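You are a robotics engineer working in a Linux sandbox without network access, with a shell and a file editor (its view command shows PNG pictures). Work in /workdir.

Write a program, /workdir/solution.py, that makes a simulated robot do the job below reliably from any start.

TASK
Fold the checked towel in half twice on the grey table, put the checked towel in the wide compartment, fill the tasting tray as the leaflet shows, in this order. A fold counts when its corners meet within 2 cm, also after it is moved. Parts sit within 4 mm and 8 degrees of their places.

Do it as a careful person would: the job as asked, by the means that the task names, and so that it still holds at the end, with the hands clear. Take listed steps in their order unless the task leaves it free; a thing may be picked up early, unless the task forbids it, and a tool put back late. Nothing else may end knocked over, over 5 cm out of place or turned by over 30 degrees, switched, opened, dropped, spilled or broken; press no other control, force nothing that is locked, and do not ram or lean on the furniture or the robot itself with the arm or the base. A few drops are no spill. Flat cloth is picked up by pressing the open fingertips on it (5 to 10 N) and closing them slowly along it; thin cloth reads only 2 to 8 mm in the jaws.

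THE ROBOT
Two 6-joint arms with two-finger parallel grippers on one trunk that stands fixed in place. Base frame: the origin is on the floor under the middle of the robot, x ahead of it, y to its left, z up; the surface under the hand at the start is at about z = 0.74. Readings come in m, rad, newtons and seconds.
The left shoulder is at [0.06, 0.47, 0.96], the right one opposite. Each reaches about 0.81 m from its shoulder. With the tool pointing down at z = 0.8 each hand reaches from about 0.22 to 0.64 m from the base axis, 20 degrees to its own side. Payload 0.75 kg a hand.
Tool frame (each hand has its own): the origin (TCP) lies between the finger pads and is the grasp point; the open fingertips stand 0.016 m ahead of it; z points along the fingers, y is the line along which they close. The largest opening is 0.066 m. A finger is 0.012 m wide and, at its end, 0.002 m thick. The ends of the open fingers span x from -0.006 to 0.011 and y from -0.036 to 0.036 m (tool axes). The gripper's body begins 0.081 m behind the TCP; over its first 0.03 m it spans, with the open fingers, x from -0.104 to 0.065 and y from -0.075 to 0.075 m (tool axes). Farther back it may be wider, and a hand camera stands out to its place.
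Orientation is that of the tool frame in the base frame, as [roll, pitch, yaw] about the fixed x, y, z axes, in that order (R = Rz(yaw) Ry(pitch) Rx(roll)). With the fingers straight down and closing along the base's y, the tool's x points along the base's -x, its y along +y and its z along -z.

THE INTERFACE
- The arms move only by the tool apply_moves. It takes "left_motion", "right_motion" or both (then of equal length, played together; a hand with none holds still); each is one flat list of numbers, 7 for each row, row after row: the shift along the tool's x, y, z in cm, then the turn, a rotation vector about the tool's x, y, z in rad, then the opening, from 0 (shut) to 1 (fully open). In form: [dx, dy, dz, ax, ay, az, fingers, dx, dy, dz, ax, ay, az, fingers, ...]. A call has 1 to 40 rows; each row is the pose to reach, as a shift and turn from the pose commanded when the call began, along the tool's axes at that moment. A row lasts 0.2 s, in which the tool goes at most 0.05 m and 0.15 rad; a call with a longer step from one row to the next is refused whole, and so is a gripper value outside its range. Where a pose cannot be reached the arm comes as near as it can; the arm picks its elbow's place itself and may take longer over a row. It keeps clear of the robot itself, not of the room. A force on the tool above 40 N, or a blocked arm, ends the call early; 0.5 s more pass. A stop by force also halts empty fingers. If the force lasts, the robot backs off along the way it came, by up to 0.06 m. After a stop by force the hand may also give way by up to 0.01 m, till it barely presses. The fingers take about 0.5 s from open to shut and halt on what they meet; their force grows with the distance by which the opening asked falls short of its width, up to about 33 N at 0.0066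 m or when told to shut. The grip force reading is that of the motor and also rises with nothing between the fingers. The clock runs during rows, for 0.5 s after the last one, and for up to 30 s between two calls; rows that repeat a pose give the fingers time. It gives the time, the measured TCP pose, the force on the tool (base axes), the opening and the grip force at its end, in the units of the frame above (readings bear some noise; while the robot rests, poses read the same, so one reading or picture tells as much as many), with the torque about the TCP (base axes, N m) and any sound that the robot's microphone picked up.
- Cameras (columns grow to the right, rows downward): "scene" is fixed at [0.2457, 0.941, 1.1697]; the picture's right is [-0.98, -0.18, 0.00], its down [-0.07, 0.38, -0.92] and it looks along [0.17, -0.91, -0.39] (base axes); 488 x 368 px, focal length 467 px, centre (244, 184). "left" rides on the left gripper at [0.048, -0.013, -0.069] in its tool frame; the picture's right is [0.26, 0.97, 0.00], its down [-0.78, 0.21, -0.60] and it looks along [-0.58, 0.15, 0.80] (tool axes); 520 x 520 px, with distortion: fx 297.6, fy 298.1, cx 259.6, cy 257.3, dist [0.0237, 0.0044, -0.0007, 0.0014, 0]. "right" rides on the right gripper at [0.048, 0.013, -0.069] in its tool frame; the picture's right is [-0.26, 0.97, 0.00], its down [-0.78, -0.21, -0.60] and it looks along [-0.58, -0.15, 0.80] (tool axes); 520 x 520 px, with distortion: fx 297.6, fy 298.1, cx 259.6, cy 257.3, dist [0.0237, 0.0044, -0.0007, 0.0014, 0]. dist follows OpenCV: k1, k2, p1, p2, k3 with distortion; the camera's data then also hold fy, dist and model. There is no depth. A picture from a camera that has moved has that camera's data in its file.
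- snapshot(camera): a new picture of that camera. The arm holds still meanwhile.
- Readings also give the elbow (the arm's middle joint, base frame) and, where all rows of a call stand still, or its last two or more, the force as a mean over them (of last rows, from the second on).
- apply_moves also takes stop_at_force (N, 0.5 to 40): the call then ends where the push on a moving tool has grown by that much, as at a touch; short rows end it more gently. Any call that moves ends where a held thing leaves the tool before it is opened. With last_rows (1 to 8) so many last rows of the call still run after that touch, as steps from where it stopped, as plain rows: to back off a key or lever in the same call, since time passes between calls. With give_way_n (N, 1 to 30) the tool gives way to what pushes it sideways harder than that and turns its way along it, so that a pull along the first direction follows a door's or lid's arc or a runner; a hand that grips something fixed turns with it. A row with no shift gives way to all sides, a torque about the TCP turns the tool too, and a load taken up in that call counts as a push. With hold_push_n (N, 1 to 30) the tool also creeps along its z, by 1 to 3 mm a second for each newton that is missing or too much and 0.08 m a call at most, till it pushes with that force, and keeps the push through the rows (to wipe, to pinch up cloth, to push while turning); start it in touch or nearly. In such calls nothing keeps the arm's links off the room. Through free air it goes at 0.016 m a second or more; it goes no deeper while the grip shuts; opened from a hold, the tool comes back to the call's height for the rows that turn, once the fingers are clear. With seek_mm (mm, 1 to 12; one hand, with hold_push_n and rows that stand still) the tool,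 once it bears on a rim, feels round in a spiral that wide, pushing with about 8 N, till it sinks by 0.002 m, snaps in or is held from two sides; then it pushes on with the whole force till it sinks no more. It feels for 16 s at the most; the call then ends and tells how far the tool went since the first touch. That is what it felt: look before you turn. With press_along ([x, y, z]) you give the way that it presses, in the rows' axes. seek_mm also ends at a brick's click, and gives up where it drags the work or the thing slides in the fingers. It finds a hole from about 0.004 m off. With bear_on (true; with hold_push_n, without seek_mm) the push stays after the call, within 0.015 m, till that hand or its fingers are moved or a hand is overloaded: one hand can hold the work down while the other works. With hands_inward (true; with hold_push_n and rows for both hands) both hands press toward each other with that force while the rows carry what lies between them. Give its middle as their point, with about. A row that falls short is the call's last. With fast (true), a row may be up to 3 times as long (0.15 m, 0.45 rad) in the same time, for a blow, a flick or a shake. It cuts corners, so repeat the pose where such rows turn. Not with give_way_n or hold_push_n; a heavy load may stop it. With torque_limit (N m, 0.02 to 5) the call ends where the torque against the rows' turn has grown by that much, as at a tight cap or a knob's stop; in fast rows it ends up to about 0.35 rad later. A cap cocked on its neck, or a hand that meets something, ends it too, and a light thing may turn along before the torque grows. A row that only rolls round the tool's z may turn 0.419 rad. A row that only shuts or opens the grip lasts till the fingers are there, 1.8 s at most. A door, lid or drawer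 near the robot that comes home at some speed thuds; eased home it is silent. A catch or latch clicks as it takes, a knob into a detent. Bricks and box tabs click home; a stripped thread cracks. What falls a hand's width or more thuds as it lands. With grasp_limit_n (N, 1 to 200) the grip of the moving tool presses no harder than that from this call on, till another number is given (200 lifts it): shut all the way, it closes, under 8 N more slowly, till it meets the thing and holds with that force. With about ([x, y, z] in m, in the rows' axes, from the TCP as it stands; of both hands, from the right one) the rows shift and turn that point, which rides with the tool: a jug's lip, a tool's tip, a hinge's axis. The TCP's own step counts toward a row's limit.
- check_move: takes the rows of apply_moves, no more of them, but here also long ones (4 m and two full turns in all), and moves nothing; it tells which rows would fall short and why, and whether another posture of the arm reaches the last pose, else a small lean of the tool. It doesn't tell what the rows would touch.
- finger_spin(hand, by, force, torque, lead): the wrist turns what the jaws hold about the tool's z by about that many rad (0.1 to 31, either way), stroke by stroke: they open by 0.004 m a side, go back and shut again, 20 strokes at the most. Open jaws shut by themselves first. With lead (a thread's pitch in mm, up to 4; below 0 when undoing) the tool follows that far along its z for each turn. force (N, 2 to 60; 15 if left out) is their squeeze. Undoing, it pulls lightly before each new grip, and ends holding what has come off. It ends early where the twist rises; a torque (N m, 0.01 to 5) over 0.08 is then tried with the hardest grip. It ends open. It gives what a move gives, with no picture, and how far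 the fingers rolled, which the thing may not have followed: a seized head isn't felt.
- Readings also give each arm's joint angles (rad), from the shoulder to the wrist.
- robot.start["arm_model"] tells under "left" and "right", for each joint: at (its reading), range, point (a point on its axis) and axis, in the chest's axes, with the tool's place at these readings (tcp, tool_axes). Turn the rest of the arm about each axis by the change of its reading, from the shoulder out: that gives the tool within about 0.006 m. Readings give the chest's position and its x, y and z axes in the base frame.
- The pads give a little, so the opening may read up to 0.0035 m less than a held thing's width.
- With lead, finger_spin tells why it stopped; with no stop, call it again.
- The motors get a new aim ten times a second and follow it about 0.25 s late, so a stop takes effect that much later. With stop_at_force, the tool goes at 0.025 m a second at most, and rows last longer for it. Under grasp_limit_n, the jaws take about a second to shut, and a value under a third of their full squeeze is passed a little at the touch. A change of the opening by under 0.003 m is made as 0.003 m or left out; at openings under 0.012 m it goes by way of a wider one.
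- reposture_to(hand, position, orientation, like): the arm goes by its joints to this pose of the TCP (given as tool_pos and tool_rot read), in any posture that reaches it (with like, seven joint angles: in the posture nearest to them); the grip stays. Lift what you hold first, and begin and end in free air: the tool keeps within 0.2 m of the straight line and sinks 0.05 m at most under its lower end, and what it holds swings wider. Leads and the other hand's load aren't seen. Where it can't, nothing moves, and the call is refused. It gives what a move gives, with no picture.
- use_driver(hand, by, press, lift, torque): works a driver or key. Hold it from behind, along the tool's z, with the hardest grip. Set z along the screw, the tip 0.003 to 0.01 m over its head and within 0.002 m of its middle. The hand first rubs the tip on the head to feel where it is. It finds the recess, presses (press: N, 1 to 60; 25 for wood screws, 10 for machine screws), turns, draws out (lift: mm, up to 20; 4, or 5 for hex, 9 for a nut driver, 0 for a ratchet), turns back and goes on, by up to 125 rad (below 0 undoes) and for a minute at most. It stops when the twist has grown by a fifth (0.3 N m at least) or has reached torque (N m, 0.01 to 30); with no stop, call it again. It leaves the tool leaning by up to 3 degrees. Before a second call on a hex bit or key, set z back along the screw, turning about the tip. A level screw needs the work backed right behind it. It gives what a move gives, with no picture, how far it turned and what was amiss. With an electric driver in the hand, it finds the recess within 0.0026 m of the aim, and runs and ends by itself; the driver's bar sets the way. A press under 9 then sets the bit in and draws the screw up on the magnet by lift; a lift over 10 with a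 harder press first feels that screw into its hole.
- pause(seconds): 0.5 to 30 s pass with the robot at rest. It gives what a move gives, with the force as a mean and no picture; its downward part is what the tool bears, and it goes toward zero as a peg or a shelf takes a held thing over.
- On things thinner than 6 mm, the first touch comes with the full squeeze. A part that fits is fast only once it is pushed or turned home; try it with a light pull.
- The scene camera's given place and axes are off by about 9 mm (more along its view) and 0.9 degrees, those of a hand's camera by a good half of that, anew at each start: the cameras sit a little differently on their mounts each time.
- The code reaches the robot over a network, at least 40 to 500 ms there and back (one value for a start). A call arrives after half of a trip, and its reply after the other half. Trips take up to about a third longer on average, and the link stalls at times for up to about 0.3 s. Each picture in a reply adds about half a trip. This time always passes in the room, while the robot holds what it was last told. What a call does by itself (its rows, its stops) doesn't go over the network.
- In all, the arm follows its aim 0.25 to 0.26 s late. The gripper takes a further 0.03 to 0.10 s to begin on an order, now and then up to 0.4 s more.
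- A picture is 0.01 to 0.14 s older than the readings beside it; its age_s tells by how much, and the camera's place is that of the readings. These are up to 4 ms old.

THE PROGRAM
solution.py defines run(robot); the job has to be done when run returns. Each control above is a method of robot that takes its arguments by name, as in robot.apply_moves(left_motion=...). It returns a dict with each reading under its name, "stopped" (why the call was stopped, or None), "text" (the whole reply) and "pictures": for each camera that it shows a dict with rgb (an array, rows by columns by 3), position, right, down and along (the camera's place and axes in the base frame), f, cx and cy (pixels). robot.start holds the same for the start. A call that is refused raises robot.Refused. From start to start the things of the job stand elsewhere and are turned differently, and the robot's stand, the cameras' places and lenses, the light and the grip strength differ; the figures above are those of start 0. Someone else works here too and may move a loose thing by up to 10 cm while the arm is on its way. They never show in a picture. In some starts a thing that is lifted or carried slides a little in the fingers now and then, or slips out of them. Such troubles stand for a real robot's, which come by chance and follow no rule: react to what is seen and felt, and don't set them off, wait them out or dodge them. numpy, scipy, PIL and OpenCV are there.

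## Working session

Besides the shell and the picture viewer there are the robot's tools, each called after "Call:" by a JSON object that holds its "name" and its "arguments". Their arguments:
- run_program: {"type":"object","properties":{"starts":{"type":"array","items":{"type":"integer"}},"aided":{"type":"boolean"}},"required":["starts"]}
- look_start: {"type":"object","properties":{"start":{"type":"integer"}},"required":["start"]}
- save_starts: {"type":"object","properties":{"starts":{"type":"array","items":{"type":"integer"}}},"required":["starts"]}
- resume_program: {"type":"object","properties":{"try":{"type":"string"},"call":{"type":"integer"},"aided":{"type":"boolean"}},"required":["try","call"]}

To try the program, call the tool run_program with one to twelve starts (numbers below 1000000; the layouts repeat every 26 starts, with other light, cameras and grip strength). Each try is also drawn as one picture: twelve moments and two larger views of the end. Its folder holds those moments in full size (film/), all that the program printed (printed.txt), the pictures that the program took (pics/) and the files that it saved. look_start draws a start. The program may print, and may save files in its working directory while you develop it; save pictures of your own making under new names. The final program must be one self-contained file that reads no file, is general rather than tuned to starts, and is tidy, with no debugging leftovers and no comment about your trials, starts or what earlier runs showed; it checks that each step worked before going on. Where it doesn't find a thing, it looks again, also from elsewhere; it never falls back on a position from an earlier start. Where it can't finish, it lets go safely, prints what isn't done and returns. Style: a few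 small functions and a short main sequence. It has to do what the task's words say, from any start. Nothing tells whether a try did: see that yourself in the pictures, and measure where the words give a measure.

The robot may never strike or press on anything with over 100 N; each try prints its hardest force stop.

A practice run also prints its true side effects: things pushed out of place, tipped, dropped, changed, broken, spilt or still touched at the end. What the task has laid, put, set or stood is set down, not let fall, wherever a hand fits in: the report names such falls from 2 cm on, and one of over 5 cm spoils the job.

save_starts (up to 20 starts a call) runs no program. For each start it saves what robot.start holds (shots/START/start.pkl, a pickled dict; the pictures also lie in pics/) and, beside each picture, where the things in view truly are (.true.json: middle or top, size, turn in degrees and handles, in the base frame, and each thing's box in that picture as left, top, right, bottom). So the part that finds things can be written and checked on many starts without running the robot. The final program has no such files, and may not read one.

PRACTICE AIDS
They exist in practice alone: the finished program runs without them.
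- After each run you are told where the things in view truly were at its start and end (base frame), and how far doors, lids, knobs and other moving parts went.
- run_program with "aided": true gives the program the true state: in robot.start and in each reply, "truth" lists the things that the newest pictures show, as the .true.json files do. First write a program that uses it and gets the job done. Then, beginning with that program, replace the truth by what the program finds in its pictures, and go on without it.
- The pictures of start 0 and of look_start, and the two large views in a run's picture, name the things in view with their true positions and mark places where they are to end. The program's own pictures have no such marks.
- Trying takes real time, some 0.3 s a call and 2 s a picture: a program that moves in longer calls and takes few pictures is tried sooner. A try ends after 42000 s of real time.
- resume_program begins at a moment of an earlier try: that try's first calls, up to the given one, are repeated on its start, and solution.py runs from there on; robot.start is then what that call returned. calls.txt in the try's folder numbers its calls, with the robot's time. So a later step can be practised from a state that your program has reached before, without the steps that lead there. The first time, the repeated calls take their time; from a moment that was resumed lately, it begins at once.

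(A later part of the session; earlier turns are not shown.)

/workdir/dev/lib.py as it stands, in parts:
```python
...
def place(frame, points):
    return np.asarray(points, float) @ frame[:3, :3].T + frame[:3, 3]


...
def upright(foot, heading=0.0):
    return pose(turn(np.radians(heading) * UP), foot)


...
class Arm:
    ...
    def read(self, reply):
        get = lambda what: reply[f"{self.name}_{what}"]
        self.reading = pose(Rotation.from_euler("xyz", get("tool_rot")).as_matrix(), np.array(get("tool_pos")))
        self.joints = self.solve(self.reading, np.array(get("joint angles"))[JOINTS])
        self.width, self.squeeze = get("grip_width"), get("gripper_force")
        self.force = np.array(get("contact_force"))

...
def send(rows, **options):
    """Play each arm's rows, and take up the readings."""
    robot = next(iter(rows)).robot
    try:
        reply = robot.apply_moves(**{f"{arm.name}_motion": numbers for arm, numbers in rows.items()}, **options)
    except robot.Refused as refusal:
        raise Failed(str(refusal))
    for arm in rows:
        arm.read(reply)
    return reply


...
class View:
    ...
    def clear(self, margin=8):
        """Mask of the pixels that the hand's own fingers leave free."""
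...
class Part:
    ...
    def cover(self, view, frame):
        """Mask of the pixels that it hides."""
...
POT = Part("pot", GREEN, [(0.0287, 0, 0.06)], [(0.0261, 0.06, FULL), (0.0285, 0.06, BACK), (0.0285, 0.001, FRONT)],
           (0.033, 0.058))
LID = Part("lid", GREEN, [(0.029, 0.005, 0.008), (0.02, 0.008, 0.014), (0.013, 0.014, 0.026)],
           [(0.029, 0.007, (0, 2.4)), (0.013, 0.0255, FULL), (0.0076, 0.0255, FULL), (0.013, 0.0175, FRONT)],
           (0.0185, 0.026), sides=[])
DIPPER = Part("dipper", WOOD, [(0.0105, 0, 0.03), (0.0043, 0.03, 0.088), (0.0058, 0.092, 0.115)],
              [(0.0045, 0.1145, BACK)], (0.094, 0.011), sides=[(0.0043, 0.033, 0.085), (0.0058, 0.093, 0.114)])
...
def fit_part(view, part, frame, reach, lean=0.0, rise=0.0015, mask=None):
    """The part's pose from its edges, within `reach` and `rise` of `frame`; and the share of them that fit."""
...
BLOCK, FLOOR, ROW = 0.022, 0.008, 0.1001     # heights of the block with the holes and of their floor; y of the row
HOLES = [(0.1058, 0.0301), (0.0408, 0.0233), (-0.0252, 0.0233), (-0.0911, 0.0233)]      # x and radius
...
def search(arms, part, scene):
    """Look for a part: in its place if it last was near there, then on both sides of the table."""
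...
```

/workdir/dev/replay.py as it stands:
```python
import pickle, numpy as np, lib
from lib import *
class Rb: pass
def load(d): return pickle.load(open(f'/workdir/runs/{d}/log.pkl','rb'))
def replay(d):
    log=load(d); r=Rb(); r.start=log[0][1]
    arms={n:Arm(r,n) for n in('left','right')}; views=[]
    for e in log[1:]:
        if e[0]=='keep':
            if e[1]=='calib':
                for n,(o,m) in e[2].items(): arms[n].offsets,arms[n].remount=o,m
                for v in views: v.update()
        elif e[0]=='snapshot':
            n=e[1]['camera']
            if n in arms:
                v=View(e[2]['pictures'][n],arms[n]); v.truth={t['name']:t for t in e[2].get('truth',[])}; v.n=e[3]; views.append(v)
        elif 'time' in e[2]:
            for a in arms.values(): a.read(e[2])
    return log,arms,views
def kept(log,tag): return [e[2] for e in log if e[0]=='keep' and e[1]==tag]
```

Call:
{"name": "run_program", "arguments": {"starts": [12,16,3,9,7,10,11,19,5,6,13,17], "aided": true}}

```text
start 12: the program ran to its end; ended at 310 s after 227 calls; force stops 0; side effects: none; picture: runs/023_start12/film.png
truly, at the start (base frame, m): checked towel middle [0.43, 0.017, 0.741], its own corners [[0.268, -0.185, 0.741], [0.569, -0.193, 0.741], [0.585, 0.209, 0.741], [0.284, 0.217, 0.742]], 100% lying open; grey table top [0.585, -0.05, 0.74], turned -90.0 degrees; wide compartment top [0.41, -0.396, 0.748], turned -90.0 degrees; honey pot middle [0.705, 0.286, 0.77], turned -153.0 degrees; honey dipper middle [0.655, 0.168, 0.803], turned -121.0 degrees; pot lid middle [0.473, 0.356, 0.753], turned 59.0 degrees; pale honey jar middle [0.351, 0.438, 0.765], turned 7.0 degrees; amber honey jar middle [0.562, 0.395, 0.765], turned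 -128.0 degrees; dark honey jar middle [0.337, 0.318, 0.765], turned -52.0 degrees; tasting tray middle [0.41, -0.355, 0.755], turned -90.0 degrees; dipper stand middle [0.655, 0.168, 0.755], turned -121.0 degrees
truly, at the end (base frame, m): checked towel middle [0.43, 0.017, 0.741], its own corners [[0.268, -0.185, 0.741], [0.569, -0.193, 0.741], [0.585, 0.209, 0.741], [0.284, 0.217, 0.742]], 100% lying open; grey table top [0.585, -0.05, 0.74], turned -90.0 degrees; wide compartment top [0.41, -0.396, 0.748], turned -90.0 degrees; honey pot middle [0.517, -0.255, 0.778], turned 108.0 degrees; honey dipper middle [0.518, -0.256, 0.81], turned 75.0 degrees; pot lid middle [0.518, -0.256, 0.814], turned -45.0 degrees; pale honey jar middle [0.452, -0.255, 0.773], turned -79.0 degrees; amber honey jar middle [0.386, -0.256, 0.773], turned 128.0 degrees; dark honey jar middle [0.318, -0.255, 0.773], turned -146.0 degrees; tasting tray middle [0.41, -0.355, 0.755], turned -90.0 degrees; dipper stand middle [0.656, 0.169, 0.755], turned -122.0 degrees; tray leaflet middle [0.756, -0.189, 0.873], turned -91.0 degrees

start 16: the program ran to its end; ended at 451 s after 293 calls; force stops 0; side effects: none; picture: runs/023_start16/film.png
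truly, at the start (base frame, m): checked towel middle [0.42, 0.031, 0.741], its own corners [[0.262, -0.174, 0.741], [0.563, -0.177, 0.741], [0.572, 0.226, 0.741], [0.27, 0.229, 0.742]], 100% lying open; grey table top [0.585, -0.05, 0.74], turned -90.0 degrees; wide compartment top [0.41, -0.396, 0.748], turned -90.0 degrees; honey pot middle [0.335, 0.293, 0.77], turned -9.0 degrees; honey dipper middle [0.671, 0.173, 0.803], turned -52.0 degrees; pot lid middle [0.465, 0.32, 0.753], turned -61.0 degrees; pale honey jar middle [0.68, 0.457, 0.765], turned -27.0 degrees; amber honey jar middle [0.389, 0.493, 0.765], turned 122.0 degrees; dark honey jar middle [0.316, 0.402, 0.765], turned 35.0 degrees; dipper stand middle [0.671, 0.173, 0.755], turned -52.0 degrees; tasting tray middle [0.41, -0.355, 0.755], turned -90.0 degrees
truly, at the end (base frame, m): checked towel middle [0.42, 0.031, 0.741], its own corners [[0.262, -0.174, 0.741], [0.563, -0.177, 0.741], [0.572, 0.226, 0.741], [0.27, 0.229, 0.742]], 100% lying open; grey table top [0.585, -0.05, 0.74], turned -90.0 degrees; wide compartment top [0.41, -0.396, 0.748], turned -90.0 degrees; honey pot middle [0.518, -0.256, 0.778], turned -102.0 degrees; honey dipper middle [0.518, -0.255, 0.81], turned 161.0 degrees; pot lid middle [0.517, -0.256, 0.814], turned -157.0 degrees; pale honey jar middle [0.453, -0.253, 0.773], turned -149.0 degrees; amber honey jar middle [0.386, -0.257, 0.773], turned 9.0 degrees; dark honey jar middle [0.32, -0.256, 0.773], turned -64.0 degrees; tasting tray middle [0.41, -0.355, 0.755], turned -90.0 degrees; dipper stand middle [0.67, 0.172, 0.755], turned -52.0 degrees; tray leaflet middle [0.746, -0.191, 0.873], turned -79.0 degrees

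start 3: the program ran to its end; ended at 379 s after 229 calls; force stops 0; side effects: none; picture: runs/023_start3/film.png
truly, at the start (base frame, m): checked towel middle [0.488, 0.018, 0.741], its own corners [[0.335, -0.191, 0.741], [0.637, -0.185, 0.741], [0.634, 0.217, 0.741], [0.333, 0.212, 0.742]], 100% lying open; grey table top [0.635, -0.05, 0.74], turned -90.0 degrees; wide compartment top [0.46, -0.396, 0.748], turned -90.0 degrees; honey pot middle [0.486, 0.451, 0.77], turned 77.0 degrees; honey dipper middle [0.536, 0.269, 0.803], turned -107.0 degrees; pot lid middle [0.63, 0.417, 0.753], turned 37.0 degrees; pale honey jar middle [0.763, 0.255, 0.765], turned -23.0 degrees; amber honey jar middle [0.444, 0.35, 0.765], turned -157.0 degrees; dark honey jar middle [0.79, 0.327, 0.765], turned 4.0 degrees; dipper stand middle [0.536, 0.269, 0.755], turned -107.0 degrees; tasting tray middle [0.46, -0.355, 0.755], turned -90.0 degrees
truly, at the end (base frame, m): checked towel middle [0.488, 0.018, 0.741], its own corners [[0.335, -0.191, 0.741], [0.637, -0.185, 0.741], [0.634, 0.217, 0.741], [0.333, 0.212, 0.742]], 100% lying open; grey table top [0.635, -0.05, 0.74], turned -90.0 degrees; wide compartment top [0.46, -0.396, 0.748], turned -90.0 degrees; honey pot middle [0.567, -0.255, 0.778], turned -25.0 degrees; honey dipper middle [0.566, -0.255, 0.81], turned 72.0 degrees; pot lid middle [0.568, -0.255, 0.814], turned -66.0 degrees; pale honey jar middle [0.501, -0.256, 0.773], turned -124.0 degrees; amber honey jar middle [0.435, -0.256, 0.773], turned 113.0 degrees; dark honey jar middle [0.37, -0.254, 0.773], turned -92.0 degrees; tasting tray middle [0.46, -0.355, 0.755], turned -90.0 degrees; dipper stand middle [0.536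, 0.269, 0.755], turned -107.0 degrees

start 9: the program ran to its end; ended at 458 s after 246 calls; force stops 0; side effects: none; picture: runs/023_start9/film.png
truly, at the start (base frame, m): checked towel middle [0.492, 0.026, 0.741], its own corners [[0.342, -0.185, 0.741], [0.644, -0.175, 0.741], [0.635, 0.227, 0.741], [0.334, 0.217, 0.742]], 100% lying open; grey table top [0.635, -0.05, 0.74], turned -90.0 degrees; wide compartment top [0.46, -0.396, 0.748], turned -90.0 degrees; honey pot middle [0.457, 0.305, 0.77], turned 117.0 degrees; honey dipper middle [0.745, 0.237, 0.803], turned -91.0 degrees; pot lid middle [0.557, 0.351, 0.753], turned 171.0 degrees; pale honey jar middle [0.63, 0.435, 0.765], turned 59.0 degrees; amber honey jar middle [0.382, 0.456, 0.765], turned -79.0 degrees; dark honey jar middle [0.334, 0.383, 0.765], turned -154.0 degrees; tasting tray middle [0.46, -0.355, 0.755], turned -90.0 degrees; dipper stand middle [0.745, 0.237, 0.755], turned -91.0 degrees
truly, at the end (base frame, m): checked towel middle [0.492, 0.026, 0.741], its own corners [[0.342, -0.185, 0.741], [0.644, -0.175, 0.741], [0.635, 0.227, 0.741], [0.334, 0.217, 0.742]], 100% lying open; grey table top [0.635, -0.05, 0.74], turned -90.0 degrees; wide compartment top [0.46, -0.396, 0.748], turned -90.0 degrees; honey pot middle [0.566, -0.255, 0.778], turned 32.0 degrees; honey dipper middle [0.565, -0.254, 0.81], turned 134.0 degrees; pot lid middle [0.567, -0.255, 0.814], turned 74.0 degrees; pale honey jar middle [0.502, -0.255, 0.773], turned -51.0 degrees; amber honey jar middle [0.437, -0.253, 0.773], turned 177.0 degrees; dark honey jar middle [0.369, -0.256, 0.773], turned 130.0 degrees; tasting tray middle [0.46, -0.355, 0.755], turned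 -90.0 degrees; tray leaflet middle [0.782, -0.237, 0.873], turned -83.0 degrees; dipper stand middle [0.745, 0.237, 0.755], turned -91.0 degrees

start 7: the program ran to its end; ended at 391 s after 247 calls; force stops 0; side effects: none; picture: runs/023_start7/film.png
truly, at the start (base frame, m): checked towel middle [0.385, 0.02, 0.741], its own corners [[0.222, -0.181, 0.741], [0.523, -0.191, 0.741], [0.541, 0.211, 0.741], [0.24, 0.221, 0.742]], 100% lying open; grey table top [0.585, -0.05, 0.74], turned -90.0 degrees; wide compartment top [0.41, -0.396, 0.748], turned -90.0 degrees; honey pot middle [0.682, 0.295, 0.77], turned -131.0 degrees; honey dipper middle [0.577, 0.281, 0.803], turned -73.0 degrees; pot lid middle [0.525, 0.463, 0.753], turned 140.0 degrees; pale honey jar middle [0.265, 0.456, 0.765], turned -29.0 degrees; amber honey jar middle [0.281, 0.349, 0.765], turned -156.0 degrees; dark honey jar middle [0.52, 0.371, 0.765], turned 172.0 degrees; tasting tray middle [0.41, -0.355, 0.755], turned -90.0 degrees; tray leaflet middle [0.746, -0.07, 0.873], turned -106.0 degrees; folded teal t-shirt middle [0.44, 1.047, 0.771], turned -89.0 degrees; folded teal t-shirt middle [0.432, 1.05, 0.75], turned -91.0 degrees
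truly, at the end (base frame, m): checked towel middle [0.385, 0.02, 0.741], its own corners [[0.222, -0.181, 0.741], [0.523, -0.191, 0.741], [0.541, 0.211, 0.741], [0.24, 0.221, 0.742]], 100% lying open; grey table top [0.585, -0.05, 0.74], turned -90.0 degrees; wide compartment top [0.41, -0.396, 0.748], turned -90.0 degrees; honey pot middle [0.516, -0.256, 0.778], turned 144.0 degrees; honey dipper middle [0.516, -0.255, 0.81], turned 109.0 degrees; pot lid middle [0.517, -0.255, 0.814], turned 23.0 degrees; pale honey jar middle [0.453, -0.254, 0.773], turned -127.0 degrees; amber honey jar middle [0.386, -0.256, 0.773], turned 132.0 degrees; dark honey jar middle [0.32, -0.255, 0.773], turned 66.0 degrees; tasting tray middle [0.41, -0.355, 0.755], turned -90.0 degrees; dipper stand middle [0.577, 0.281, 0.755], turned -73.0 degrees

start 10: the program ran to its end; ended at 411 s after 269 calls; force stops 0; side effects: none; picture: runs/023_start10/film.png
truly, at the start (base frame, m): checked towel middle [0.452, 0.021, 0.741], its own corners [[0.284, -0.176, 0.741], [0.585, -0.193, 0.741], [0.613, 0.209, 0.741], [0.312, 0.226, 0.742]], 100% lying open; grey table top [0.585, -0.05, 0.74], turned -90.0 degrees; wide compartment top [0.41, -0.396, 0.748], turned -90.0 degrees; honey pot middle [0.518, 0.412, 0.77], turned 23.0 degrees; honey dipper middle [0.709, 0.218, 0.803], turned -79.0 degrees; pot lid middle [0.411, 0.337, 0.753], turned -27.0 degrees; pale honey jar middle [0.432, 0.421, 0.765], turned -64.0 degrees; amber honey jar middle [0.3, 0.295, 0.765], turned 69.0 degrees; dark honey jar middle [0.354, 0.461, 0.765], turned -122.0 degrees; tasting tray middle [0.41, -0.355, 0.755], turned -90.0 degrees
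truly, at the end (base frame, m): checked towel middle [0.452, 0.021, 0.741], its own corners [[0.284, -0.176, 0.741], [0.585, -0.193, 0.741], [0.613, 0.209, 0.741], [0.312, 0.226, 0.742]], 100% lying open; grey table top [0.585, -0.05, 0.74], turned -90.0 degrees; honey pot middle [0.517, -0.253, 0.778], turned -80.0 degrees; honey dipper middle [0.517, -0.253, 0.81], turned 133.0 degrees; pot lid middle [0.518, -0.254, 0.814], turned -124.0 degrees; pale honey jar middle [0.452, -0.255, 0.773], turned -169.0 degrees; amber honey jar middle [0.386, -0.253, 0.773], turned 8.0 degrees; dark honey jar middle [0.319, -0.256, 0.773], turned 81.0 degrees; tasting tray middle [0.41, -0.355, 0.755], turned -90.0 degrees; dipper stand middle [0.71, 0.218, 0.755], turned -78.0 degrees

start 11: the program ran to its end; ended at 366 s after 244 calls; force stops 0; side effects: honey pale is still touched; market towel is still touched; picture: runs/023_start11/film.png
truly, at the start (base frame, m): checked towel middle [0.427, 0.018, 0.741], its own corners [[0.266, -0.185, 0.741], [0.568, -0.191, 0.741], [0.581, 0.211, 0.741], [0.28, 0.217, 0.742]], 100% lying open; grey table top [0.585, -0.05, 0.74], turned -90.0 degrees; wide compartment top [0.41, -0.396, 0.748], turned -90.0 degrees; honey pot middle [0.707, 0.265, 0.77], turned 35.0 degrees; honey dipper middle [0.589, 0.307, 0.803], turned -94.0 degrees; pot lid middle [0.451, 0.29, 0.753], turned -8.0 degrees; pale honey jar middle [0.381, 0.463, 0.765], turned -114.0 degrees; amber honey jar middle [0.36, 0.35, 0.765], turned 134.0 degrees; dark honey jar middle [0.257, 0.417, 0.765], turned 152.0 degrees; dipper stand middle [0.589, 0.307, 0.755], turned -94.0 degrees; tasting tray middle [0.41, -0.355,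 0.755], turned -90.0 degrees; tray leaflet middle [0.73, -0.164, 0.873], turned -95.0 degrees
truly, at the end (base frame, m): checked towel middle [0.289, -0.323, 0.811], its own corners [[0.188, -0.201, 0.723], [0.462, -0.278, 0.763], [0.249, -0.335, 0.807], [0.223, -0.317, 0.797]], 33% lying open; grey table top [0.585, -0.05, 0.74], turned -90.0 degrees; honey pot middle [0.516, -0.256, 0.778], turned -63.0 degrees; pot lid middle [0.516, -0.255, 0.814], turned -97.0 degrees; pale honey jar middle [0.279, -0.357, 0.923], turned 60.0 degrees; amber honey jar middle [0.36, 0.35, 0.765], turned 134.0 degrees; dark honey jar middle [0.257, 0.417, 0.765], turned 152.0 degrees; tasting tray middle [0.41, -0.355, 0.755], turned -90.0 degrees; dipper stand middle [0.589, 0.308, 0.755], turned -94.0 degrees

start 19: the program ran to its end; ended at 370 s after 242 calls; force stops 0; side effects: none; picture: runs/023_start19/film.png
truly, at the start (base frame, m): checked towel middle [0.503, 0.022, 0.741], its own corners [[0.34, -0.179, 0.741], [0.641, -0.189, 0.741], [0.659, 0.214, 0.741], [0.358, 0.223, 0.742]], 100% lying open; grey table top [0.685, -0.05, 0.74], turned -90.0 degrees; wide compartment top [0.51, -0.396, 0.748], turned -90.0 degrees; honey pot middle [0.368, 0.444, 0.77], turned -122.0 degrees; honey dipper middle [0.713, 0.193, 0.803], turned -105.0 degrees; pot lid middle [0.696, 0.387, 0.753], turned -136.0 degrees; pale honey jar middle [0.472, 0.427, 0.765], turned 177.0 degrees; amber honey jar middle [0.375, 0.267, 0.765], turned 135.0 degrees; dark honey jar middle [0.473, 0.288, 0.765], turned 29.0 degrees; dipper stand middle [0.713, 0.193, 0.755], turned -105.0 degrees
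truly, at the end (base frame, m): checked towel middle [0.503, 0.022, 0.741], its own corners [[0.34, -0.179, 0.741], [0.641, -0.189, 0.741], [0.659, 0.214, 0.741], [0.358, 0.223, 0.742]], 100% lying open; grey table top [0.685, -0.05, 0.74], turned -90.0 degrees; honey pot middle [0.618, -0.253, 0.778], turned 132.0 degrees; honey dipper middle [0.618, -0.252, 0.81], turned 109.0 degrees; pot lid middle [0.617, -0.253, 0.814], turned 114.0 degrees; pale honey jar middle [0.553, -0.256, 0.773], turned 75.0 degrees; amber honey jar middle [0.487, -0.253, 0.773], turned 62.0 degrees; dark honey jar middle [0.419, -0.256, 0.773], turned -60.0 degrees; tasting tray middle [0.51, -0.355, 0.755], turned -90.0 degrees; dipper stand middle [0.713, 0.193, 0.755], turned -105.0 degrees; tray leaflet middle [0.833, -0.1, 0.873], turned -95.0 degrees

start 5: the program ran to its end; ended at 386 s after 262 calls; force stops 0; side effects: none; picture: runs/023_start5/film.png
truly, at the start (base frame, m): checked towel middle [0.514, -0.023, 0.741], its own corners [[0.365, -0.235, 0.741], [0.666, -0.224, 0.741], [0.657, 0.178, 0.741], [0.356, 0.168, 0.742]], 100% lying open; grey table top [0.635, -0.1, 0.74], turned -90.0 degrees; wide compartment top [0.46, -0.446, 0.748], turned -90.0 degrees; honey pot middle [0.649, 0.358, 0.77], turned 107.0 degrees; honey dipper middle [0.721, 0.198, 0.803], turned -127.0 degrees; pot lid middle [0.458, 0.286, 0.753], turned 85.0 degrees; pale honey jar middle [0.402, 0.378, 0.765], turned -133.0 degrees; amber honey jar middle [0.536, 0.369, 0.765], turned -144.0 degrees; dark honey jar middle [0.325, 0.239, 0.765], turned 150.0 degrees; tasting tray middle [0.46, -0.405, 0.755], turned -90.0 degrees
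truly, at the end (base frame, m): checked towel middle [0.514, -0.023, 0.741], its own corners [[0.365, -0.235, 0.741], [0.666, -0.224, 0.741], [0.657, 0.178, 0.741], [0.356, 0.168, 0.742]], 100% lying open; grey table top [0.635, -0.1, 0.74], turned -90.0 degrees; wide compartment top [0.46, -0.446, 0.748], turned -90.0 degrees; honey pot middle [0.567, -0.306, 0.778], turned 13.0 degrees; honey dipper middle [0.568, -0.306, 0.81], turned 104.0 degrees; pot lid middle [0.567, -0.305, 0.814], turned 21.0 degrees; pale honey jar middle [0.5, -0.306, 0.773], turned 133.0 degrees; amber honey jar middle [0.436, -0.304, 0.773], turned 124.0 degrees; dark honey jar middle [0.369, -0.305, 0.773], turned 82.0 degrees; tasting tray middle [0.46, -0.405, 0.755], turned -90.0 degrees; dipper stand middle [0.723, 0.198, 0.755], turned -126.0 degrees; tray leaflet middle [0.802, -0.264, 0.873], turned -85.0 degrees

start 6: the program ran to its end; ended at 345 s after 245 calls; force stops 0; side effects: none; picture: runs/023_start6/film.png
truly, at the start (base frame, m): checked towel middle [0.556, 0.013, 0.741], its own corners [[0.4, -0.194, 0.741], [0.701, -0.193, 0.741], [0.706, 0.209, 0.741], [0.404, 0.209, 0.742]], 100% lying open; grey table top [0.685, -0.05, 0.74], turned -90.0 degrees; wide compartment top [0.51, -0.396, 0.748], turned -90.0 degrees; honey pot middle [0.712, 0.362, 0.77], turned -171.0 degrees; honey dipper middle [0.719, 0.259, 0.803], turned -101.0 degrees; pot lid middle [0.537, 0.307, 0.753], turned -68.0 degrees; pale honey jar middle [0.455, 0.451, 0.765], turned -21.0 degrees; amber honey jar middle [0.452, 0.299, 0.765], turned -83.0 degrees; dark honey jar middle [0.384, 0.385, 0.765], turned -101.0 degrees; tasting tray middle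 [0.51, -0.355, 0.755], turned -90.0 degrees
truly, at the end (base frame, m): checked towel middle [0.556, 0.013, 0.741], its own corners [[0.4, -0.194, 0.741], [0.701, -0.193, 0.741], [0.706, 0.209, 0.741], [0.404, 0.209, 0.742]], 100% lying open; grey table top [0.685, -0.05, 0.74], turned -90.0 degrees; wide compartment top [0.51, -0.396, 0.748], turned -90.0 degrees; honey pot middle [0.617, -0.256, 0.778], turned 89.0 degrees; honey dipper middle [0.618, -0.255, 0.81], turned 109.0 degrees; pot lid middle [0.618, -0.256, 0.814], turned -158.0 degrees; pale honey jar middle [0.552, -0.255, 0.773], turned -123.0 degrees; amber honey jar middle [0.485, -0.255, 0.773], turned -169.0 degrees; dark honey jar middle [0.421, -0.254, 0.773], turned 169.0 degrees; tasting tray middle [0.51, -0.355, 0.755], turned -90.0 degrees; dipper stand middle [0.719, 0.259, 0.755], turned -101.0 degrees

start 13: the program ran to its end; ended at 407 s after 229 calls; force stops 0; side effects: honey lid is still touched; picture: runs/023_start13/film.png
truly, at the start (base frame, m): checked towel middle [0.456, 0.018, 0.741], its own corners [[0.299, -0.188, 0.741], [0.6, -0.189, 0.741], [0.606, 0.214, 0.741], [0.305, 0.215, 0.742]], 100% lying open; grey table top [0.635, -0.05, 0.74], turned -90.0 degrees; wide compartment top [0.46, -0.396, 0.748], turned -90.0 degrees; honey pot middle [0.667, 0.388, 0.77], turned -155.0 degrees; honey dipper middle [0.64, 0.294, 0.803], turned -81.0 degrees; pot lid middle [0.325, 0.292, 0.753], turned 178.0 degrees; pale honey jar middle [0.531, 0.342, 0.765], turned -159.0 degrees; amber honey jar middle [0.325, 0.473, 0.765], turned 145.0 degrees; dark honey jar middle [0.371, 0.39, 0.765], turned -33.0 degrees; folded teal t-shirt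 middle [0.49, 1.047, 0.771], turned -89.0 degrees; folded teal t-shirt middle [0.482, 1.05, 0.75], turned -91.0 degrees
truly, at the end (base frame, m): checked towel middle [0.456, 0.018, 0.741], its own corners [[0.299, -0.188, 0.741], [0.6, -0.189, 0.741], [0.606, 0.214, 0.741], [0.305, 0.215, 0.742]], 100% lying open; grey table top [0.635, -0.05, 0.74], turned -90.0 degrees; wide compartment top [0.46, -0.396, 0.748], turned -90.0 degrees; honey pot middle [0.562, -0.256, 0.785], turned 110.0 degrees; honey dipper middle [0.586, -0.269, 0.808], turned 54.0 degrees; pot lid middle [0.565, -0.208, 0.903], turned 112.0 degrees; pale honey jar middle [0.531, 0.342, 0.765], turned -159.0 degrees; amber honey jar middle [0.325, 0.473, 0.765], turned 145.0 degrees; dark honey jar middle [0.371, 0.39, 0.765], turned -33.0 degrees; tasting tray middle [0.46, -0.355, 0.755], turned -90.0 degrees; dipper stand middle [0.641, 0.293, 0.755], turned -82.0 degrees; tray leaflet middle [0.807, 0.014, 0.873], turned -89.0 degrees

start 17: the program ran to its end; ended at 253 s after 184 calls; force stops 0; side effects: none; picture: runs/023_start17/film.png
truly, at the start (base frame, m): checked towel middle [0.484, -0.037, 0.741], its own corners [[0.326, -0.243, 0.741], [0.628, -0.244, 0.741], [0.635, 0.158, 0.741], [0.334, 0.16, 0.742]], 100% lying open; grey table top [0.635, -0.1, 0.74], turned -90.0 degrees; wide compartment top [0.46, -0.446, 0.748], turned -90.0 degrees; honey pot middle [0.521, 0.413, 0.77], turned -81.0 degrees; honey dipper middle [0.683, 0.183, 0.803], turned -72.0 degrees; pot lid middle [0.527, 0.272, 0.753], turned -164.0 degrees; pale honey jar middle [0.408, 0.313, 0.765], turned 177.0 degrees; amber honey jar middle [0.334, 0.268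, 0.765], turned 162.0 degrees; dark honey jar middle [0.689, 0.263, 0.765], turned -5.0 degrees; folded teal t-shirt middle [0.49, 0.997, 0.771], turned -89.0 degrees; tasting tray middle [0.46, -0.405, 0.755], turned -90.0 degrees; folded teal t-shirt middle [0.482, 1.0, 0.75], turned -91.0 degrees
truly, at the end (base frame, m): checked towel middle [0.484, -0.037, 0.741], its own corners [[0.326, -0.243, 0.741], [0.628, -0.244, 0.741], [0.635, 0.158, 0.741], [0.334, 0.16, 0.742]], 100% lying open; grey table top [0.635, -0.1, 0.74], turned -90.0 degrees; wide compartment top [0.46, -0.446, 0.748], turned -90.0 degrees; honey pot middle [0.566, -0.306, 0.778], turned 177.0 degrees; honey dipper middle [0.574, -0.328, 0.819], turned 122.0 degrees; pot lid middle [0.4, -0.015, 0.754], turned 157.0 degrees; pale honey jar middle [0.408, 0.313, 0.765], turned 177.0 degrees; dark honey jar middle [0.689, 0.263, 0.765], turned -5.0 degrees; tasting tray middle [0.46, -0.405, 0.755], turned -90.0 degrees; tray leaflet middle [0.813, -0.201, 0.873], turned -70.0 degrees; dipper stand middle [0.683, 0.182, 0.755], turned -72.0 degrees
```

```bash
cd /workdir; for s in 12 16 3 9 7 10 11 19 5 6 13 17; do echo "=== $s"; grep -E "FAIL|seek|INJ|leaning|Error" runs/023_start$s/out.txt | cut -c1-140; done; echo; grep -h "  in " runs/023_start*/out.txt | awk '{print $3,$4,$5,$8}' | tr -d '[],' | python3 -c "
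import sys,numpy as np; a=np.loadtxt(sys.stdin); print(a.mean(0),a.std(0),abs(a).max(0),len(a), np.sort(a[:,2])[-8:])"
```

```text
=== 12
=== 16
FAIL the lid does not go home 129 206.0 ([520.0, -256.0, 818.0], 9)
FAIL the lid does not go home 144 225.0 ([520.0, -256.0, 818.0], 10)
FAIL the lid does not go home 159 244.1 ([519.0, -256.0, 818.0], 9)
FAIL the lid does not go home 175 264.6 ([519.0, -256.0, 818.0], 8)
   seek 224 [1.3, 2.3, -13.4] [0.3, 0.2, 2.5]
=== 3
   seek 58 [2.6, 0.6, -14.1] [-0.3, -0.3, 1.5]
=== 9
   seek 189 [0.9, 1.8, -12.7] [-1.5, 0.0, 3.7]
FAIL stopped in row 4 (right hand): the held thing left the tool; the commanded pose is now the measured one 214 399.1 ([385.0, -13.0, 766.0
=== 7
FAIL the amber jar is not where it was seen 166 266.6 ([279.0, 291.0, 766.0], 0)
=== 10
FAIL stopped in row 7 (left hand): the held thing left the tool; the commanded pose is now the measured one 102 159.4 ([436.0, 258.0, 753.0]
FAIL stopped in row 8 (left hand): the held thing left the tool; the commanded pose is now the measured one 225 344.3 ([415.0, 347.0, 766.0]
=== 11
FAIL the pale jar is not where it was seen 125 193.0 ([345.0, 519.0, 766.0], 0)
FAIL the pale jar is not to be found 144 222.2 ([345.0, 519.0, 766.0], 0)
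FAIL stopped in row 7 (left hand): the held thing left the tool; the commanded pose is now the measured one 160 246.1 ([397.0, 447.0, 766.0]
FAIL the tray is not to be seen 199 305.5 ([280.0, -356.0, 919.0], 1)
FAIL the tray is not to be seen 208 317.1 ([278.0, -357.0, 920.0], 1)
FAIL the tray is not to be seen 217 328.8 ([276.0, -355.0, 921.0], 1)
FAIL the tray is not to be seen 226 340.7 ([275.0, -355.0, 923.0], 4)
FAIL the tray is not to be seen 235 353.0 ([278.0, -356.0, 922.0], 4)
FAIL the tray is not to be seen 244 365.1 ([279.0, -357.0, 923.0], 5)
=== 19
   seek 56 [3.2, 2.0, -13.7] [-5.5, -3.2, 1.4]
FAIL the lid is not where it was seen 97 148.3 ([758.0, 427.0, 753.0], 0)
   seek 170 [1.3, -0.9, -12.9] [3.5, 1.6, 5.1]
=== 5
FAIL stopped in row 3 (left hand): the held thing left the tool; the commanded pose is now the measured one 101 151.5 ([460.0, 288.0, 753.0]
FAIL the lid does not go home 145 219.5 ([570.0, -305.0, 818.0], 10)
INJECT
=== 6
FAIL the lid does not go home 126 182.8 ([620.0, -256.0, 818.0], 7)
INJECT
=== 13
   seek 57 [0.2, -2.0, -13.8] [2.6, 1.8, 1.2]
INJECT
FAIL the dipper does not stand upright 116 223.7 ([569.0, -208.0, 898.0], 1)
   leaning r 123 d [-5.9, 2.2, 6.7] lean [15.4, -1.7] 0.89
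   leaning r 144 d [-6.3, 6.1, 6.9] lean [-16.9, -1.3] 0.53
FAIL the dipper does not sit in its place 145 271.7 ([397.0, -14.0, 754.0], 0)
   leaning r 166 d [4.2, -1.0, 5.3] lean [14.6, -12.0] 0.73
FAIL the dipper does not sit in its place 167 304.1 ([397.0, -14.0, 754.0], 0)
FAIL the dipper is not where it was seen 174 314.4 ([397.0, -14.0, 754.0], 0)
   leaning r 178 d [3.8, -3.6, 7.2] lean [15.3, -9.5] 0.78
FAIL the dipper is not where it was seen 181 325.1 ([397.0, -14.0, 754.0], 0)
   leaning r 183 d [3.5, -3.9, 6.3] lean [15.9, -9.3] 0.76
FAIL the dipper is not where it was seen 186 332.3 ([397.0, -14.0, 754.0], 0)
FAIL the dipper does not stand upright 199 354.0 ([568.0, -207.0, 897.0], 0)
   leaning r 206 d [3.6, -3.5, 7.4] lean [15.8, -9.5] 0.82
FAIL the fingers missed the dipper 214 381.8 ([400.0, -16.0, 754.0], 0)
FAIL the dipper does not stand upright 229 405.5 ([565.0, -208.0, 902.0], 1)
=== 17
INJECT
   leaning r 90 d [8.7, 6.3, 10.0] lean [-13.8, -12.5] 0.65
FAIL the dipper does not sit in its place 91 130.9 ([573.0, -323.0, 819.0], 6)
FAIL the fingers missed the dipper 98 139.3 ([573.0, -323.0, 819.0], 6)
   leaning r 102 d [-2.8, -8.2, 1.3] lean [11.2, -9.0] 0.60
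FAIL the dipper is not where it was seen 105 148.3 ([573.0, -323.0, 819.0], 6)
   leaning r 109 d [10.3, -4.8, 7.7] lean [-18.1, 0.7] 0.67
FAIL the fingers missed the dipper 116 161.1 ([574.0, -325.0, 819.0], 9)
   leaning r 120 d [0.6, 7.8, 8.4] lean [-15.8, -4.0] 0.73
FAIL the dipper is not where it was seen 125 171.3 ([574.0, -328.0, 819.0], 16)
   leaning r 129 d [4.9, 0.6, 3.0] lean [-17.3, -0.1] 0.62
FAIL the dipper is not where it was seen 132 178.6 ([574.0, -328.0, 819.0], 16)
FAIL the dipper does not stand upright 159 216.1 ([567.0, -255.0, 900.0], 1)
   leaning r 166 d [3.0, -2.8, 8.0] lean [-16.9, 0.8] 0.62
FAIL the fingers missed the dipper 173 239.2 ([400.0, -15.0, 754.0], 0)
   leaning r 177 d [6.7, -2.4, -2.5] lean [-16.6, 0.6] 0.73
FAIL the fingers missed the dipper 184 253.0 ([400.0, -15.0, 754.0], 0)

[ 0.45090909  0.21454545 -8.36727273  4.39818182] [0.94846723 1.01791555 2.92351311 4.55130315] [ 2.6  2.4 13.  19. ] 55 [-5.3 -4.2 -3.9 -2.7 -2.  -1.5 -0.6 -0.1]
```

```bash
cd /workdir; sed -n '/done dipper/,/done lid/p' runs/023_start16/out.txt | grep -v "close\|shut" | cut -c1-110 | head -48; echo; sed -n '/done lid/,$p' runs/023_start11/out.txt | cut -c1-170 | head -32; for s in 12 3 9 7 10 19 6 5; do sed -n '/done dipper/,/done lid/p' runs/023_start$s/out.txt | grep -E "down|over" | tail -2 | cut -c1-80; done
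```

```text
done dipper 92 149.3 ([517.0, -256.0, 811.0], 0)
   set 104 [2.6, -1.6, 2.1] [-3.4, 6.1, 5.4]
   held r 116 d [0.5, -0.5, -2.5] lean [0.7, -0.3] 0.72
   sight r 116 d [1.2, -0.9, 0.9] lean [0.8, -0.4] 0.64
   over 117 [-0.1, 3.7, 17.6] [10.5, 5.1, -1.4]
   over 118 [0.3, 1.5, 13.3] [1.1, 0.1, 2.4]
   over 119 [-1.2, -0.7, 5.1] [0.7, 0.0, 2.0]
   over 120 [-0.7, -0.0, 3.4] [0.7, 0.3, 2.5]
   in 121 [1.0, -1.1, -11.1] [0.7, 1.0, 2.6]
   over 122 [1.2, -2.8, 16.1] [0.9, 0.1, 3.2]
   over 123 [1.0, -0.7, 9.1] [1.9, 0.6, 1.9]
   over 124 [-0.7, 2.1, 6.5] [1.2, 0.5, 2.5]
   over 125 [0.5, 0.2, 5.7] [-7.0, -4.0, 0.0]
   down 126 [3.9, 0.7, 7.0] [-1.4, -0.6, 12.5]
   down 127 [3.2, 2.3, 6.4] [0.3, 1.0, 14.7]
   down 128 [-0.1, 2.1, 5.1] [-1.2, -0.3, 10.4]
FAIL the lid does not go home 129 206.0 ([520.0, -256.0, 818.0], 9)
   held r 132 d [2.8, -0.7, -0.3] lean [-0.6, 0.3] 0.53
   sight r 132 d [2.0, -0.7, 0.9] lean [1.1, -0.6] 0.64
   over 133 [-1.0, -0.0, 17.1] [10.2, 6.2, -2.1]
   over 134 [0.6, -1.2, 11.0] [0.5, 0.4, 3.1]
   over 135 [-0.2, -0.6, 5.3] [1.1, 0.0, 2.2]
   in 136 [0.9, 1.8, -13.0] [1.3, 0.3, 2.9]
   over 137 [1.4, 1.8, 16.4] [1.4, 0.3, 3.2]
   over 138 [-0.7, 1.1, 10.0] [0.8, 0.4, 3.1]
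   over 139 [-0.8, -1.1, 4.4] [-0.9, 0.0, 2.2]
   over 140 [0.0, -0.6, 4.3] [-0.6, 0.7, 1.8]
   down 141 [2.8, 1.2, 5.1] [-2.8, -0.2, 9.6]
   down 142 [3.4, 1.3, 5.0] [0.0, 0.9, 12.4]
   down 143 [3.0, 1.3, 5.0] [6.4, 4.2, 10.2]
FAIL the lid does not go home 144 225.0 ([520.0, -256.0, 818.0], 10)
   held r 147 d [-0.1, 0.4, -2.1] lean [-0.6, -1.1] 0.57
   sight r 147 d [0.8, 0.1, 0.7] lean [0.7, -0.4] 0.64
   over 148 [-0.3, -0.2, 15.7] [10.3, 5.5, -1.7]
   over 149 [-0.7, -1.3, 11.4] [1.5, 0.1, 3.1]
   over 150 [-0.1, -0.7, 4.2] [2.2, 1.5, 2.5]
   in 151 [1.1, 0.6, -10.0] [1.0, 0.1, 2.1]
   over 152 [-0.2, 1.7, 18.2] [1.1, 0.4, 3.1]
   over 153 [1.4, 0.0, 9.4] [0.2, 1.3, 3.3]
   over 154 [0.3, -1.5, 6.5] [1.1, 0.6, 2.5]
   over 155 [-0.1, -0.4, 3.3] [0.7, -0.9, 2.8]
   down 156 [2.8, 1.0, 5.1] [-5.6, -2.5, 12.5]
   down 157 [3.5, 1.6, 5.3] [0.0, 0.2, 14.6]
   down 158 [2.0, 1.4, 4.6] [2.5, 1.6, 12.6]
FAIL the lid does not go home 159 244.1 ([519.0, -256.0, 818.0], 9)
   held r 162 d [-0.0, -0.1, 0.4] lean [-0.1, 0.8] 0.55
   sight r 162 d [1.8, 0.2, 0.9] lean [0.9, -0.5] 0.62
   over 163 [1.5, 0.7, 16.0] [10.2, 5.8, -2.1]

done lid 122 189.4 ([516.0, -255.0, 814.0], 0)
   close l 124 d [-10.8, 11.3, -0.2] lean [-0.0, 0.0] 0.18
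FAIL the pale jar is not where it was seen 125 193.0 ([345.0, 519.0, 766.0], 0)
   looked 135 left [('dark ', [255, 415]), ('amber', [365, 350]), ('pot', [518, -256]), ('empty', [590, 305]), ('dippe', [517, -255]), ('lid', [517, -255]), ('dippe', [59
   looked 142 right [('dark ', [255, 415]), ('amber', [365, 350]), ('pot', [518, -256]), ('empty', [590, 305]), ('dippe', [517, -255]), ('lid', [517, -255]), ('dippe', [5
FAIL the pale jar is not to be found 144 222.2 ([345.0, 519.0, 766.0], 0)
   looked 150 left [('dark ', [260, 420]), ('amber', [365, 350]), ('pot', [518, -256]), ('empty', [590, 305]), ('dippe', [517, -255]), ('lid', [517, -255]), ('dippe', [59
   close l 153 d [1.7, -1.0, 1.0] lean [-0.0, 0.0] 0.84
   close l 155 d [0.1, 0.1, -1.0] lean [-0.0, 0.0] 0.63
   shut 157 0.0429 33.1 [-3.4, 0.1, 5.6]
FAIL stopped in row 7 (left hand): the held thing left the tool; the commanded pose is now the measured one 160 246.1 ([397.0, 447.0, 766.0], 0)
   looked 168 left [('dark ', [260, 420]), ('amber', [365, 350]), ('pot', [518, -256]), ('empty', [590, 305]), ('dippe', [517, -255]), ('lid', [517, -255]), ('dippe', [59
   close l 171 d [-0.6, 1.3, 0.7] lean [-0.0, 0.0] 0.77
   close l 173 d [0.0, 0.1, -0.7] lean [-0.0, 0.0] 0.69
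   shut 175 0.0429 33.0 [-4.7, 1.2, 2.3]
   set 178 [-2.3, -0.2, -5.4] [1.3, 0.9, 9.7]
   close r 183 d [-8.7, 12.9, -0.8] lean [-0.0, 0.0] 0.44
   close r 185 d [0.3, 1.6, 1.9] lean [-0.0, 0.0] 0.69
   shut 187 0.0435 33.0 [-0.5, -1.9, 0.3]
   held r 190 d [0.9, 0.4, 0.0] lean [-0.5, -0.2] 0.71
   sight r 190 d [0.0, -0.6, -0.6] lean [0.0, -0.0] 0.89
   held r 192 d [0.1, 0.0, 0.1] lean [-0.5, -0.3] 0.71
   sight r 192 d [0.5, -0.0, -0.5] lean [0.0, -0.1] 0.25
FAIL the tray is not to be seen 199 305.5 ([280.0, -356.0, 919.0], 1)
   held r 201 d [0.4, -0.1, -0.3] lean [-0.7, 0.2] 0.67
   sight r 201 d [-10.9, -5.1, -0.3] lean [-0.0, -0.0] 0.31
FAIL the tray is not to be seen 208 317.1 ([278.0, -357.0, 920.0], 1)
   held r 210 d [-0.1, 0.2, 0.0] lean [-0.3, -0.3] 0.63
   sight r 210 d [-9.7, -10.7, 0.2] lean [-0.0, -0.1] 0.35
FAIL the tray is not to be seen 217 328.8 ([276.0, -355.0, 921.0], 1)
   held r 219 d [0.1, 0.2, 0.0] lean [-0.4, -0.3] 0.68
   sight r 219 d [-10.3, -9.5, -0.7] lean [0.0, -0.1] 0.31
   over 122 [0.2, 0.3, 5.6] [0.5, 0.1, 3.5]
   down 123 [1.3, -0.5, 2.0] [-2.3, -1.7, 11.5]
   over 124 [-0.4, -0.5, 4.2] [2.4, 0.0, 1.8]
   down 125 [0.5, 0.7, 2.5] [-1.3, -1.1, 8.0]
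   over 121 [0.1, -0.7, 5.8] [2.9, 0.8, 3.1]
   down 122 [1.6, 0.3, 2.0] [0.9, 0.3, 8.3]
   over 124 [-1.5, 0.4, 2.8] [-3.4, -1.8, 1.9]
   down 125 [2.4, 1.5, 2.7] [-0.7, -0.6, 7.4]
   down 143 [1.8, 0.4, 3.5] [-3.2, -1.3, 7.8]
   down 144 [1.7, 0.3, 3.3] [0.8, 1.1, 13.8]
   down 136 [1.8, 0.7, 3.8] [3.0, 2.4, 12.5]
   down 137 [1.7, 0.8, 3.8] [2.5, 2.6, 12.5]
   down 137 [2.5, 1.4, 4.9] [3.3, 2.0, 11.4]
   down 138 [2.2, 0.5, 1.3] [10.0, 4.5, 8.4]
   over 157 [-0.0, 0.1, 3.7] [-7.6, -3.0, 0.9]
   down 158 [2.2, -0.6, 1.7] [-3.9, -1.3, 6.2]
```

```bash
cd /workdir/dev; cat > bias23.py <<'E'
from replay import *
import glob,re,sys,collections
res=collections.defaultdict(list)
for d in sorted(glob.glob(f'/workdir/runs/{sys.argv[1]}_start*')):
    log=pickle.load(open(d+'/log.pkl','rb')); T={}; TN={}
    for e in log:
        if e[0] in('apply_moves','snapshot'):
            for t in e[2].get('truth') or []: T[t['name']]=t
            TN[e[3]]=dict(T)
    L=open(d+'/out.txt').read().split('\n'); k=0; order=['honey pot','honey dipper','pot lid','pale honey jar','amber honey jar','dark honey jar']; inj=False
    for a,b in zip(L,L[1:]):
        if a.startswith('done'): k=['pot','dipper','lid','pale','amber','dark'].index(a.split()[1])+1
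        if 'INJ' in a: inj=True
        if a.strip().startswith('over') and not b.strip().startswith('over') and k<6 and not inj:
            n=int(a.split()[1]); est=np.array(eval(re.search(r'\[.*?\]',a)[0])); t=TN[n]; tr=np.array(t['tasting tray']['centre'][:2]); c=np.array(t[order[k]]['centre'])
            kind=order[k][-3:]+b.split()[0]
            ref=np.array(t['honey pot']['centre'][:2]) if k in(1,2) else tr+[HOLES[max(k-2,0)][0],ROW]
            if kind=='lidin': ref=np.array(t['honey dipper']['centre'][:2])
            res[kind].append((int(d.split('start')[1]),*(1000*(c[:2]-ref)-est[:2]),1000*(c[2]-.74)-est[2],t[order[k]].get('tilt')))
np.set_printoptions(precision=1,suppress=True,linewidth=200)
for k,v in res.items():
    v=np.array(v); print(k,len(v),v.mean(0)[1:],v.std(0)[1:]); 
    if k in('liddown',): print(v)
E
python3 bias23.py 023
```

```text
potin 12 [ 0.1 -0.3 51.7  0.9] [0.4 0.5 0.3 0.9]
perdown 10 [ 0.2 -0.5 80.7  1.2] [1.1 1.1 1.  0.9]
lidin 16 [ -0.5   0.2 140.8   3.2] [0.8 0.5 0.8 3.8]
liddown 16 [ 0.9 -0.8 76.8  3.4] [0.7 0.7 0.9 3.8]
[[10.   0.9 -1.1 75.8  0. ]
 [11.   0.4 -0.3 76.4  1. ]
 [12.   0.8 -0.3 77.4  1. ]
 [16.   1.5 -2.2 76.3  0. ]
 [16.   1.  -1.4 77.7  9. ]
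 [16.   2.1 -1.6 77.7  8. ]
 [16.   0.6 -1.6 78.3  8. ]
 [16.   0.8 -1.2 78.   9. ]
 [19.   1.6  0.2 75.   1. ]
 [ 3.   1.4 -0.5 75.8  1. ]
 [ 5.   1.2 -0.9 75.4  0. ]
 [ 5.  -1.   0.9 77.3  9. ]
 [ 6.   0.8 -1.  76.4  1. ]
 [ 6.   0.3 -0.7 77.2  6. ]
 [ 7.   1.5 -0.4 76.2  0. ]
 [ 9.   0.9 -0.3 77.2  0. ]]
jarin 23 [ 0.9 -0.5 46.7  1.1] [0.5 0.4 0.5 0.5]
perINJECT 2 [ 4.  -1.4 79.7  0.5] [0.9 0.2 1.8 0.5]
```

```bash
cd /workdir/dev; cat > lid23.py <<'E'
from replay import *
import glob,re,sys
np.set_printoptions(precision=1,suppress=True,linewidth=200); out=[]
for s in (12,16,3,9,7,10,11,19,5,6):
    log,arms,views=replay(f'023_start{s}'); V={v.n:v for v in views}; F=kept(log,'fit')
    for f in F:
        if f['tag']=='sight' and f['part']=='dipper':
            v=V[f['n']]; h=[g for g in F if g['n']==f['n'] and g['tag']=='held'][-1]; T=v.truth
            pots=[g for g in F if g['part']=='pot' and g['tag']=='sight' and g['n']<f['n']][-1]['after']
            mask=v.clear(3)&~LID.cover(v,h['after'])&~DIPPER.cover(v,f['after'])
            pot,sh=fit_part(v,POT,upright(pots[:3,3]),.003,mask=mask)
            l2,s2=fit_part(v,LID,h['before'],.005,.1,.003)
            t=np.array(T['pot lid']['centre'])-T['honey pot']['centre']; c=lambda fr:place(fr,[0,0,.013])
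            e=lambda l,p:1000*(t-(c(l)-p[:3,3]-[0,0,.03]))
            print(s,f['n'],'old',e(h['after'],pots),'same view',e(h['after'],pot),'%.2f'%sh,'| tilt',T['pot lid']['tilt'],np.degrees(np.arccos(h['after'][2,2])).round(1),'%.2f'%h['share'],np.degrees(np.arccos(l2[2,2])).round(1),'%.2f'%s2,e(l2,pot))
E
python3 lid23.py
```

```text
12 115 old [ 1.1  0.1 -2.3] same view [ 1.2  0.  -1.4] 0.68 | tilt 0 0.5 0.69 0.7 0.70 [ 1.3  0.1 -1.4]
16 116 old [ 1.2 -1.7 -2.5] same view [-0.1  0.3 -2.1] 0.76 | tilt 1 0.8 0.72 0.8 0.72 [-0.1  0.3 -2.1]
16 132 old [ 0.2 -1.4 -0.7] same view [-0.5  0.5  0. ] 0.76 | tilt 10 0.7 0.53 2.2 0.61 [-0.5  0.6 -0. ]
16 147 old [ 1.  -0.7 -1.1] same view [-1.1  0.9 -0.2] 0.77 | tilt 9 1.2 0.57 1.4 0.58 [-1.2  0.8 -0.1]
16 162 old [ 0.2 -1.5 -1. ] same view [-1.   0.3 -0. ] 0.80 | tilt 8 0.9 0.55 0.8 0.57 [-0.9  0.4 -0.1]
16 178 old [-0.  -0.9 -1.1] same view [-1.3  0.8  0.1] 0.74 | tilt 8 0.6 0.55 2.0 0.43 [-0.9  0.7 -1.4]
3 115 old [ 1.5 -0.3 -2.3] same view [ 1.4 -0.7 -2.1] 0.63 | tilt 0 0.7 0.76 0.8 0.74 [ 1.4 -0.7 -2.1]
9 113 old [ 1.4  0.2 -1.6] same view [ 1.3  0.5 -0.8] 0.65 | tilt 0 0.2 0.71 0.3 0.74 [ 1.3  0.5 -0.8]
7 115 old [ 1.3  0.7 -2.4] same view [ 1.5  0.9 -0.9] 0.75 | tilt 1 0.4 0.74 0.5 0.74 [ 1.5  0.9 -0.9]
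10 132 old [ 4.7 -1.6 -3.2] same view [ 0.8  0.5 -2. ] 0.54 | tilt 1 0.6 0.71 1.5 0.74 [ 0.9  0.7 -2. ]
11 110 old [ 3.8 -1.7 -2.7] same view [ 1.1  0.4 -1.5] 0.62 | tilt 0 0.8 0.70 0.9 0.71 [ 1.1  0.4 -1.6]
19 127 old [ 0.6  1.  -3.4] same view [ 0.3  0.1 -3.2] 0.49 | tilt 0 0.5 0.77 0.9 0.76 [ 0.4  0.2 -3.3]
5 132 old [ 2.7 -0.8 -3.5] same view [ 2.4 -1.4 -3.4] 0.58 | tilt 1 0.5 0.73 0.6 0.73 [ 2.4 -1.5 -3.4]
5 148 old [-0.4  1.3 -2.4] same view [-0.1 -0.4 -1.3] 0.72 | tilt 10 1.3 0.52 1.3 0.49 [-0.  -0.4 -1.4]
6 111 old [ 4.2 -1.7 -2.7] same view [ 2.1 -1.2 -2. ] 0.70 | tilt 2 1.8 0.75 2.4 0.74 [ 2.2 -1.1 -2.1]
6 129 old [ 2.9 -0.4 -1.3] same view [ 0.9  0.4 -1. ] 0.67 | tilt 7 1.6 0.59 1.9 0.54 [ 1.   0.3 -1.2]
```

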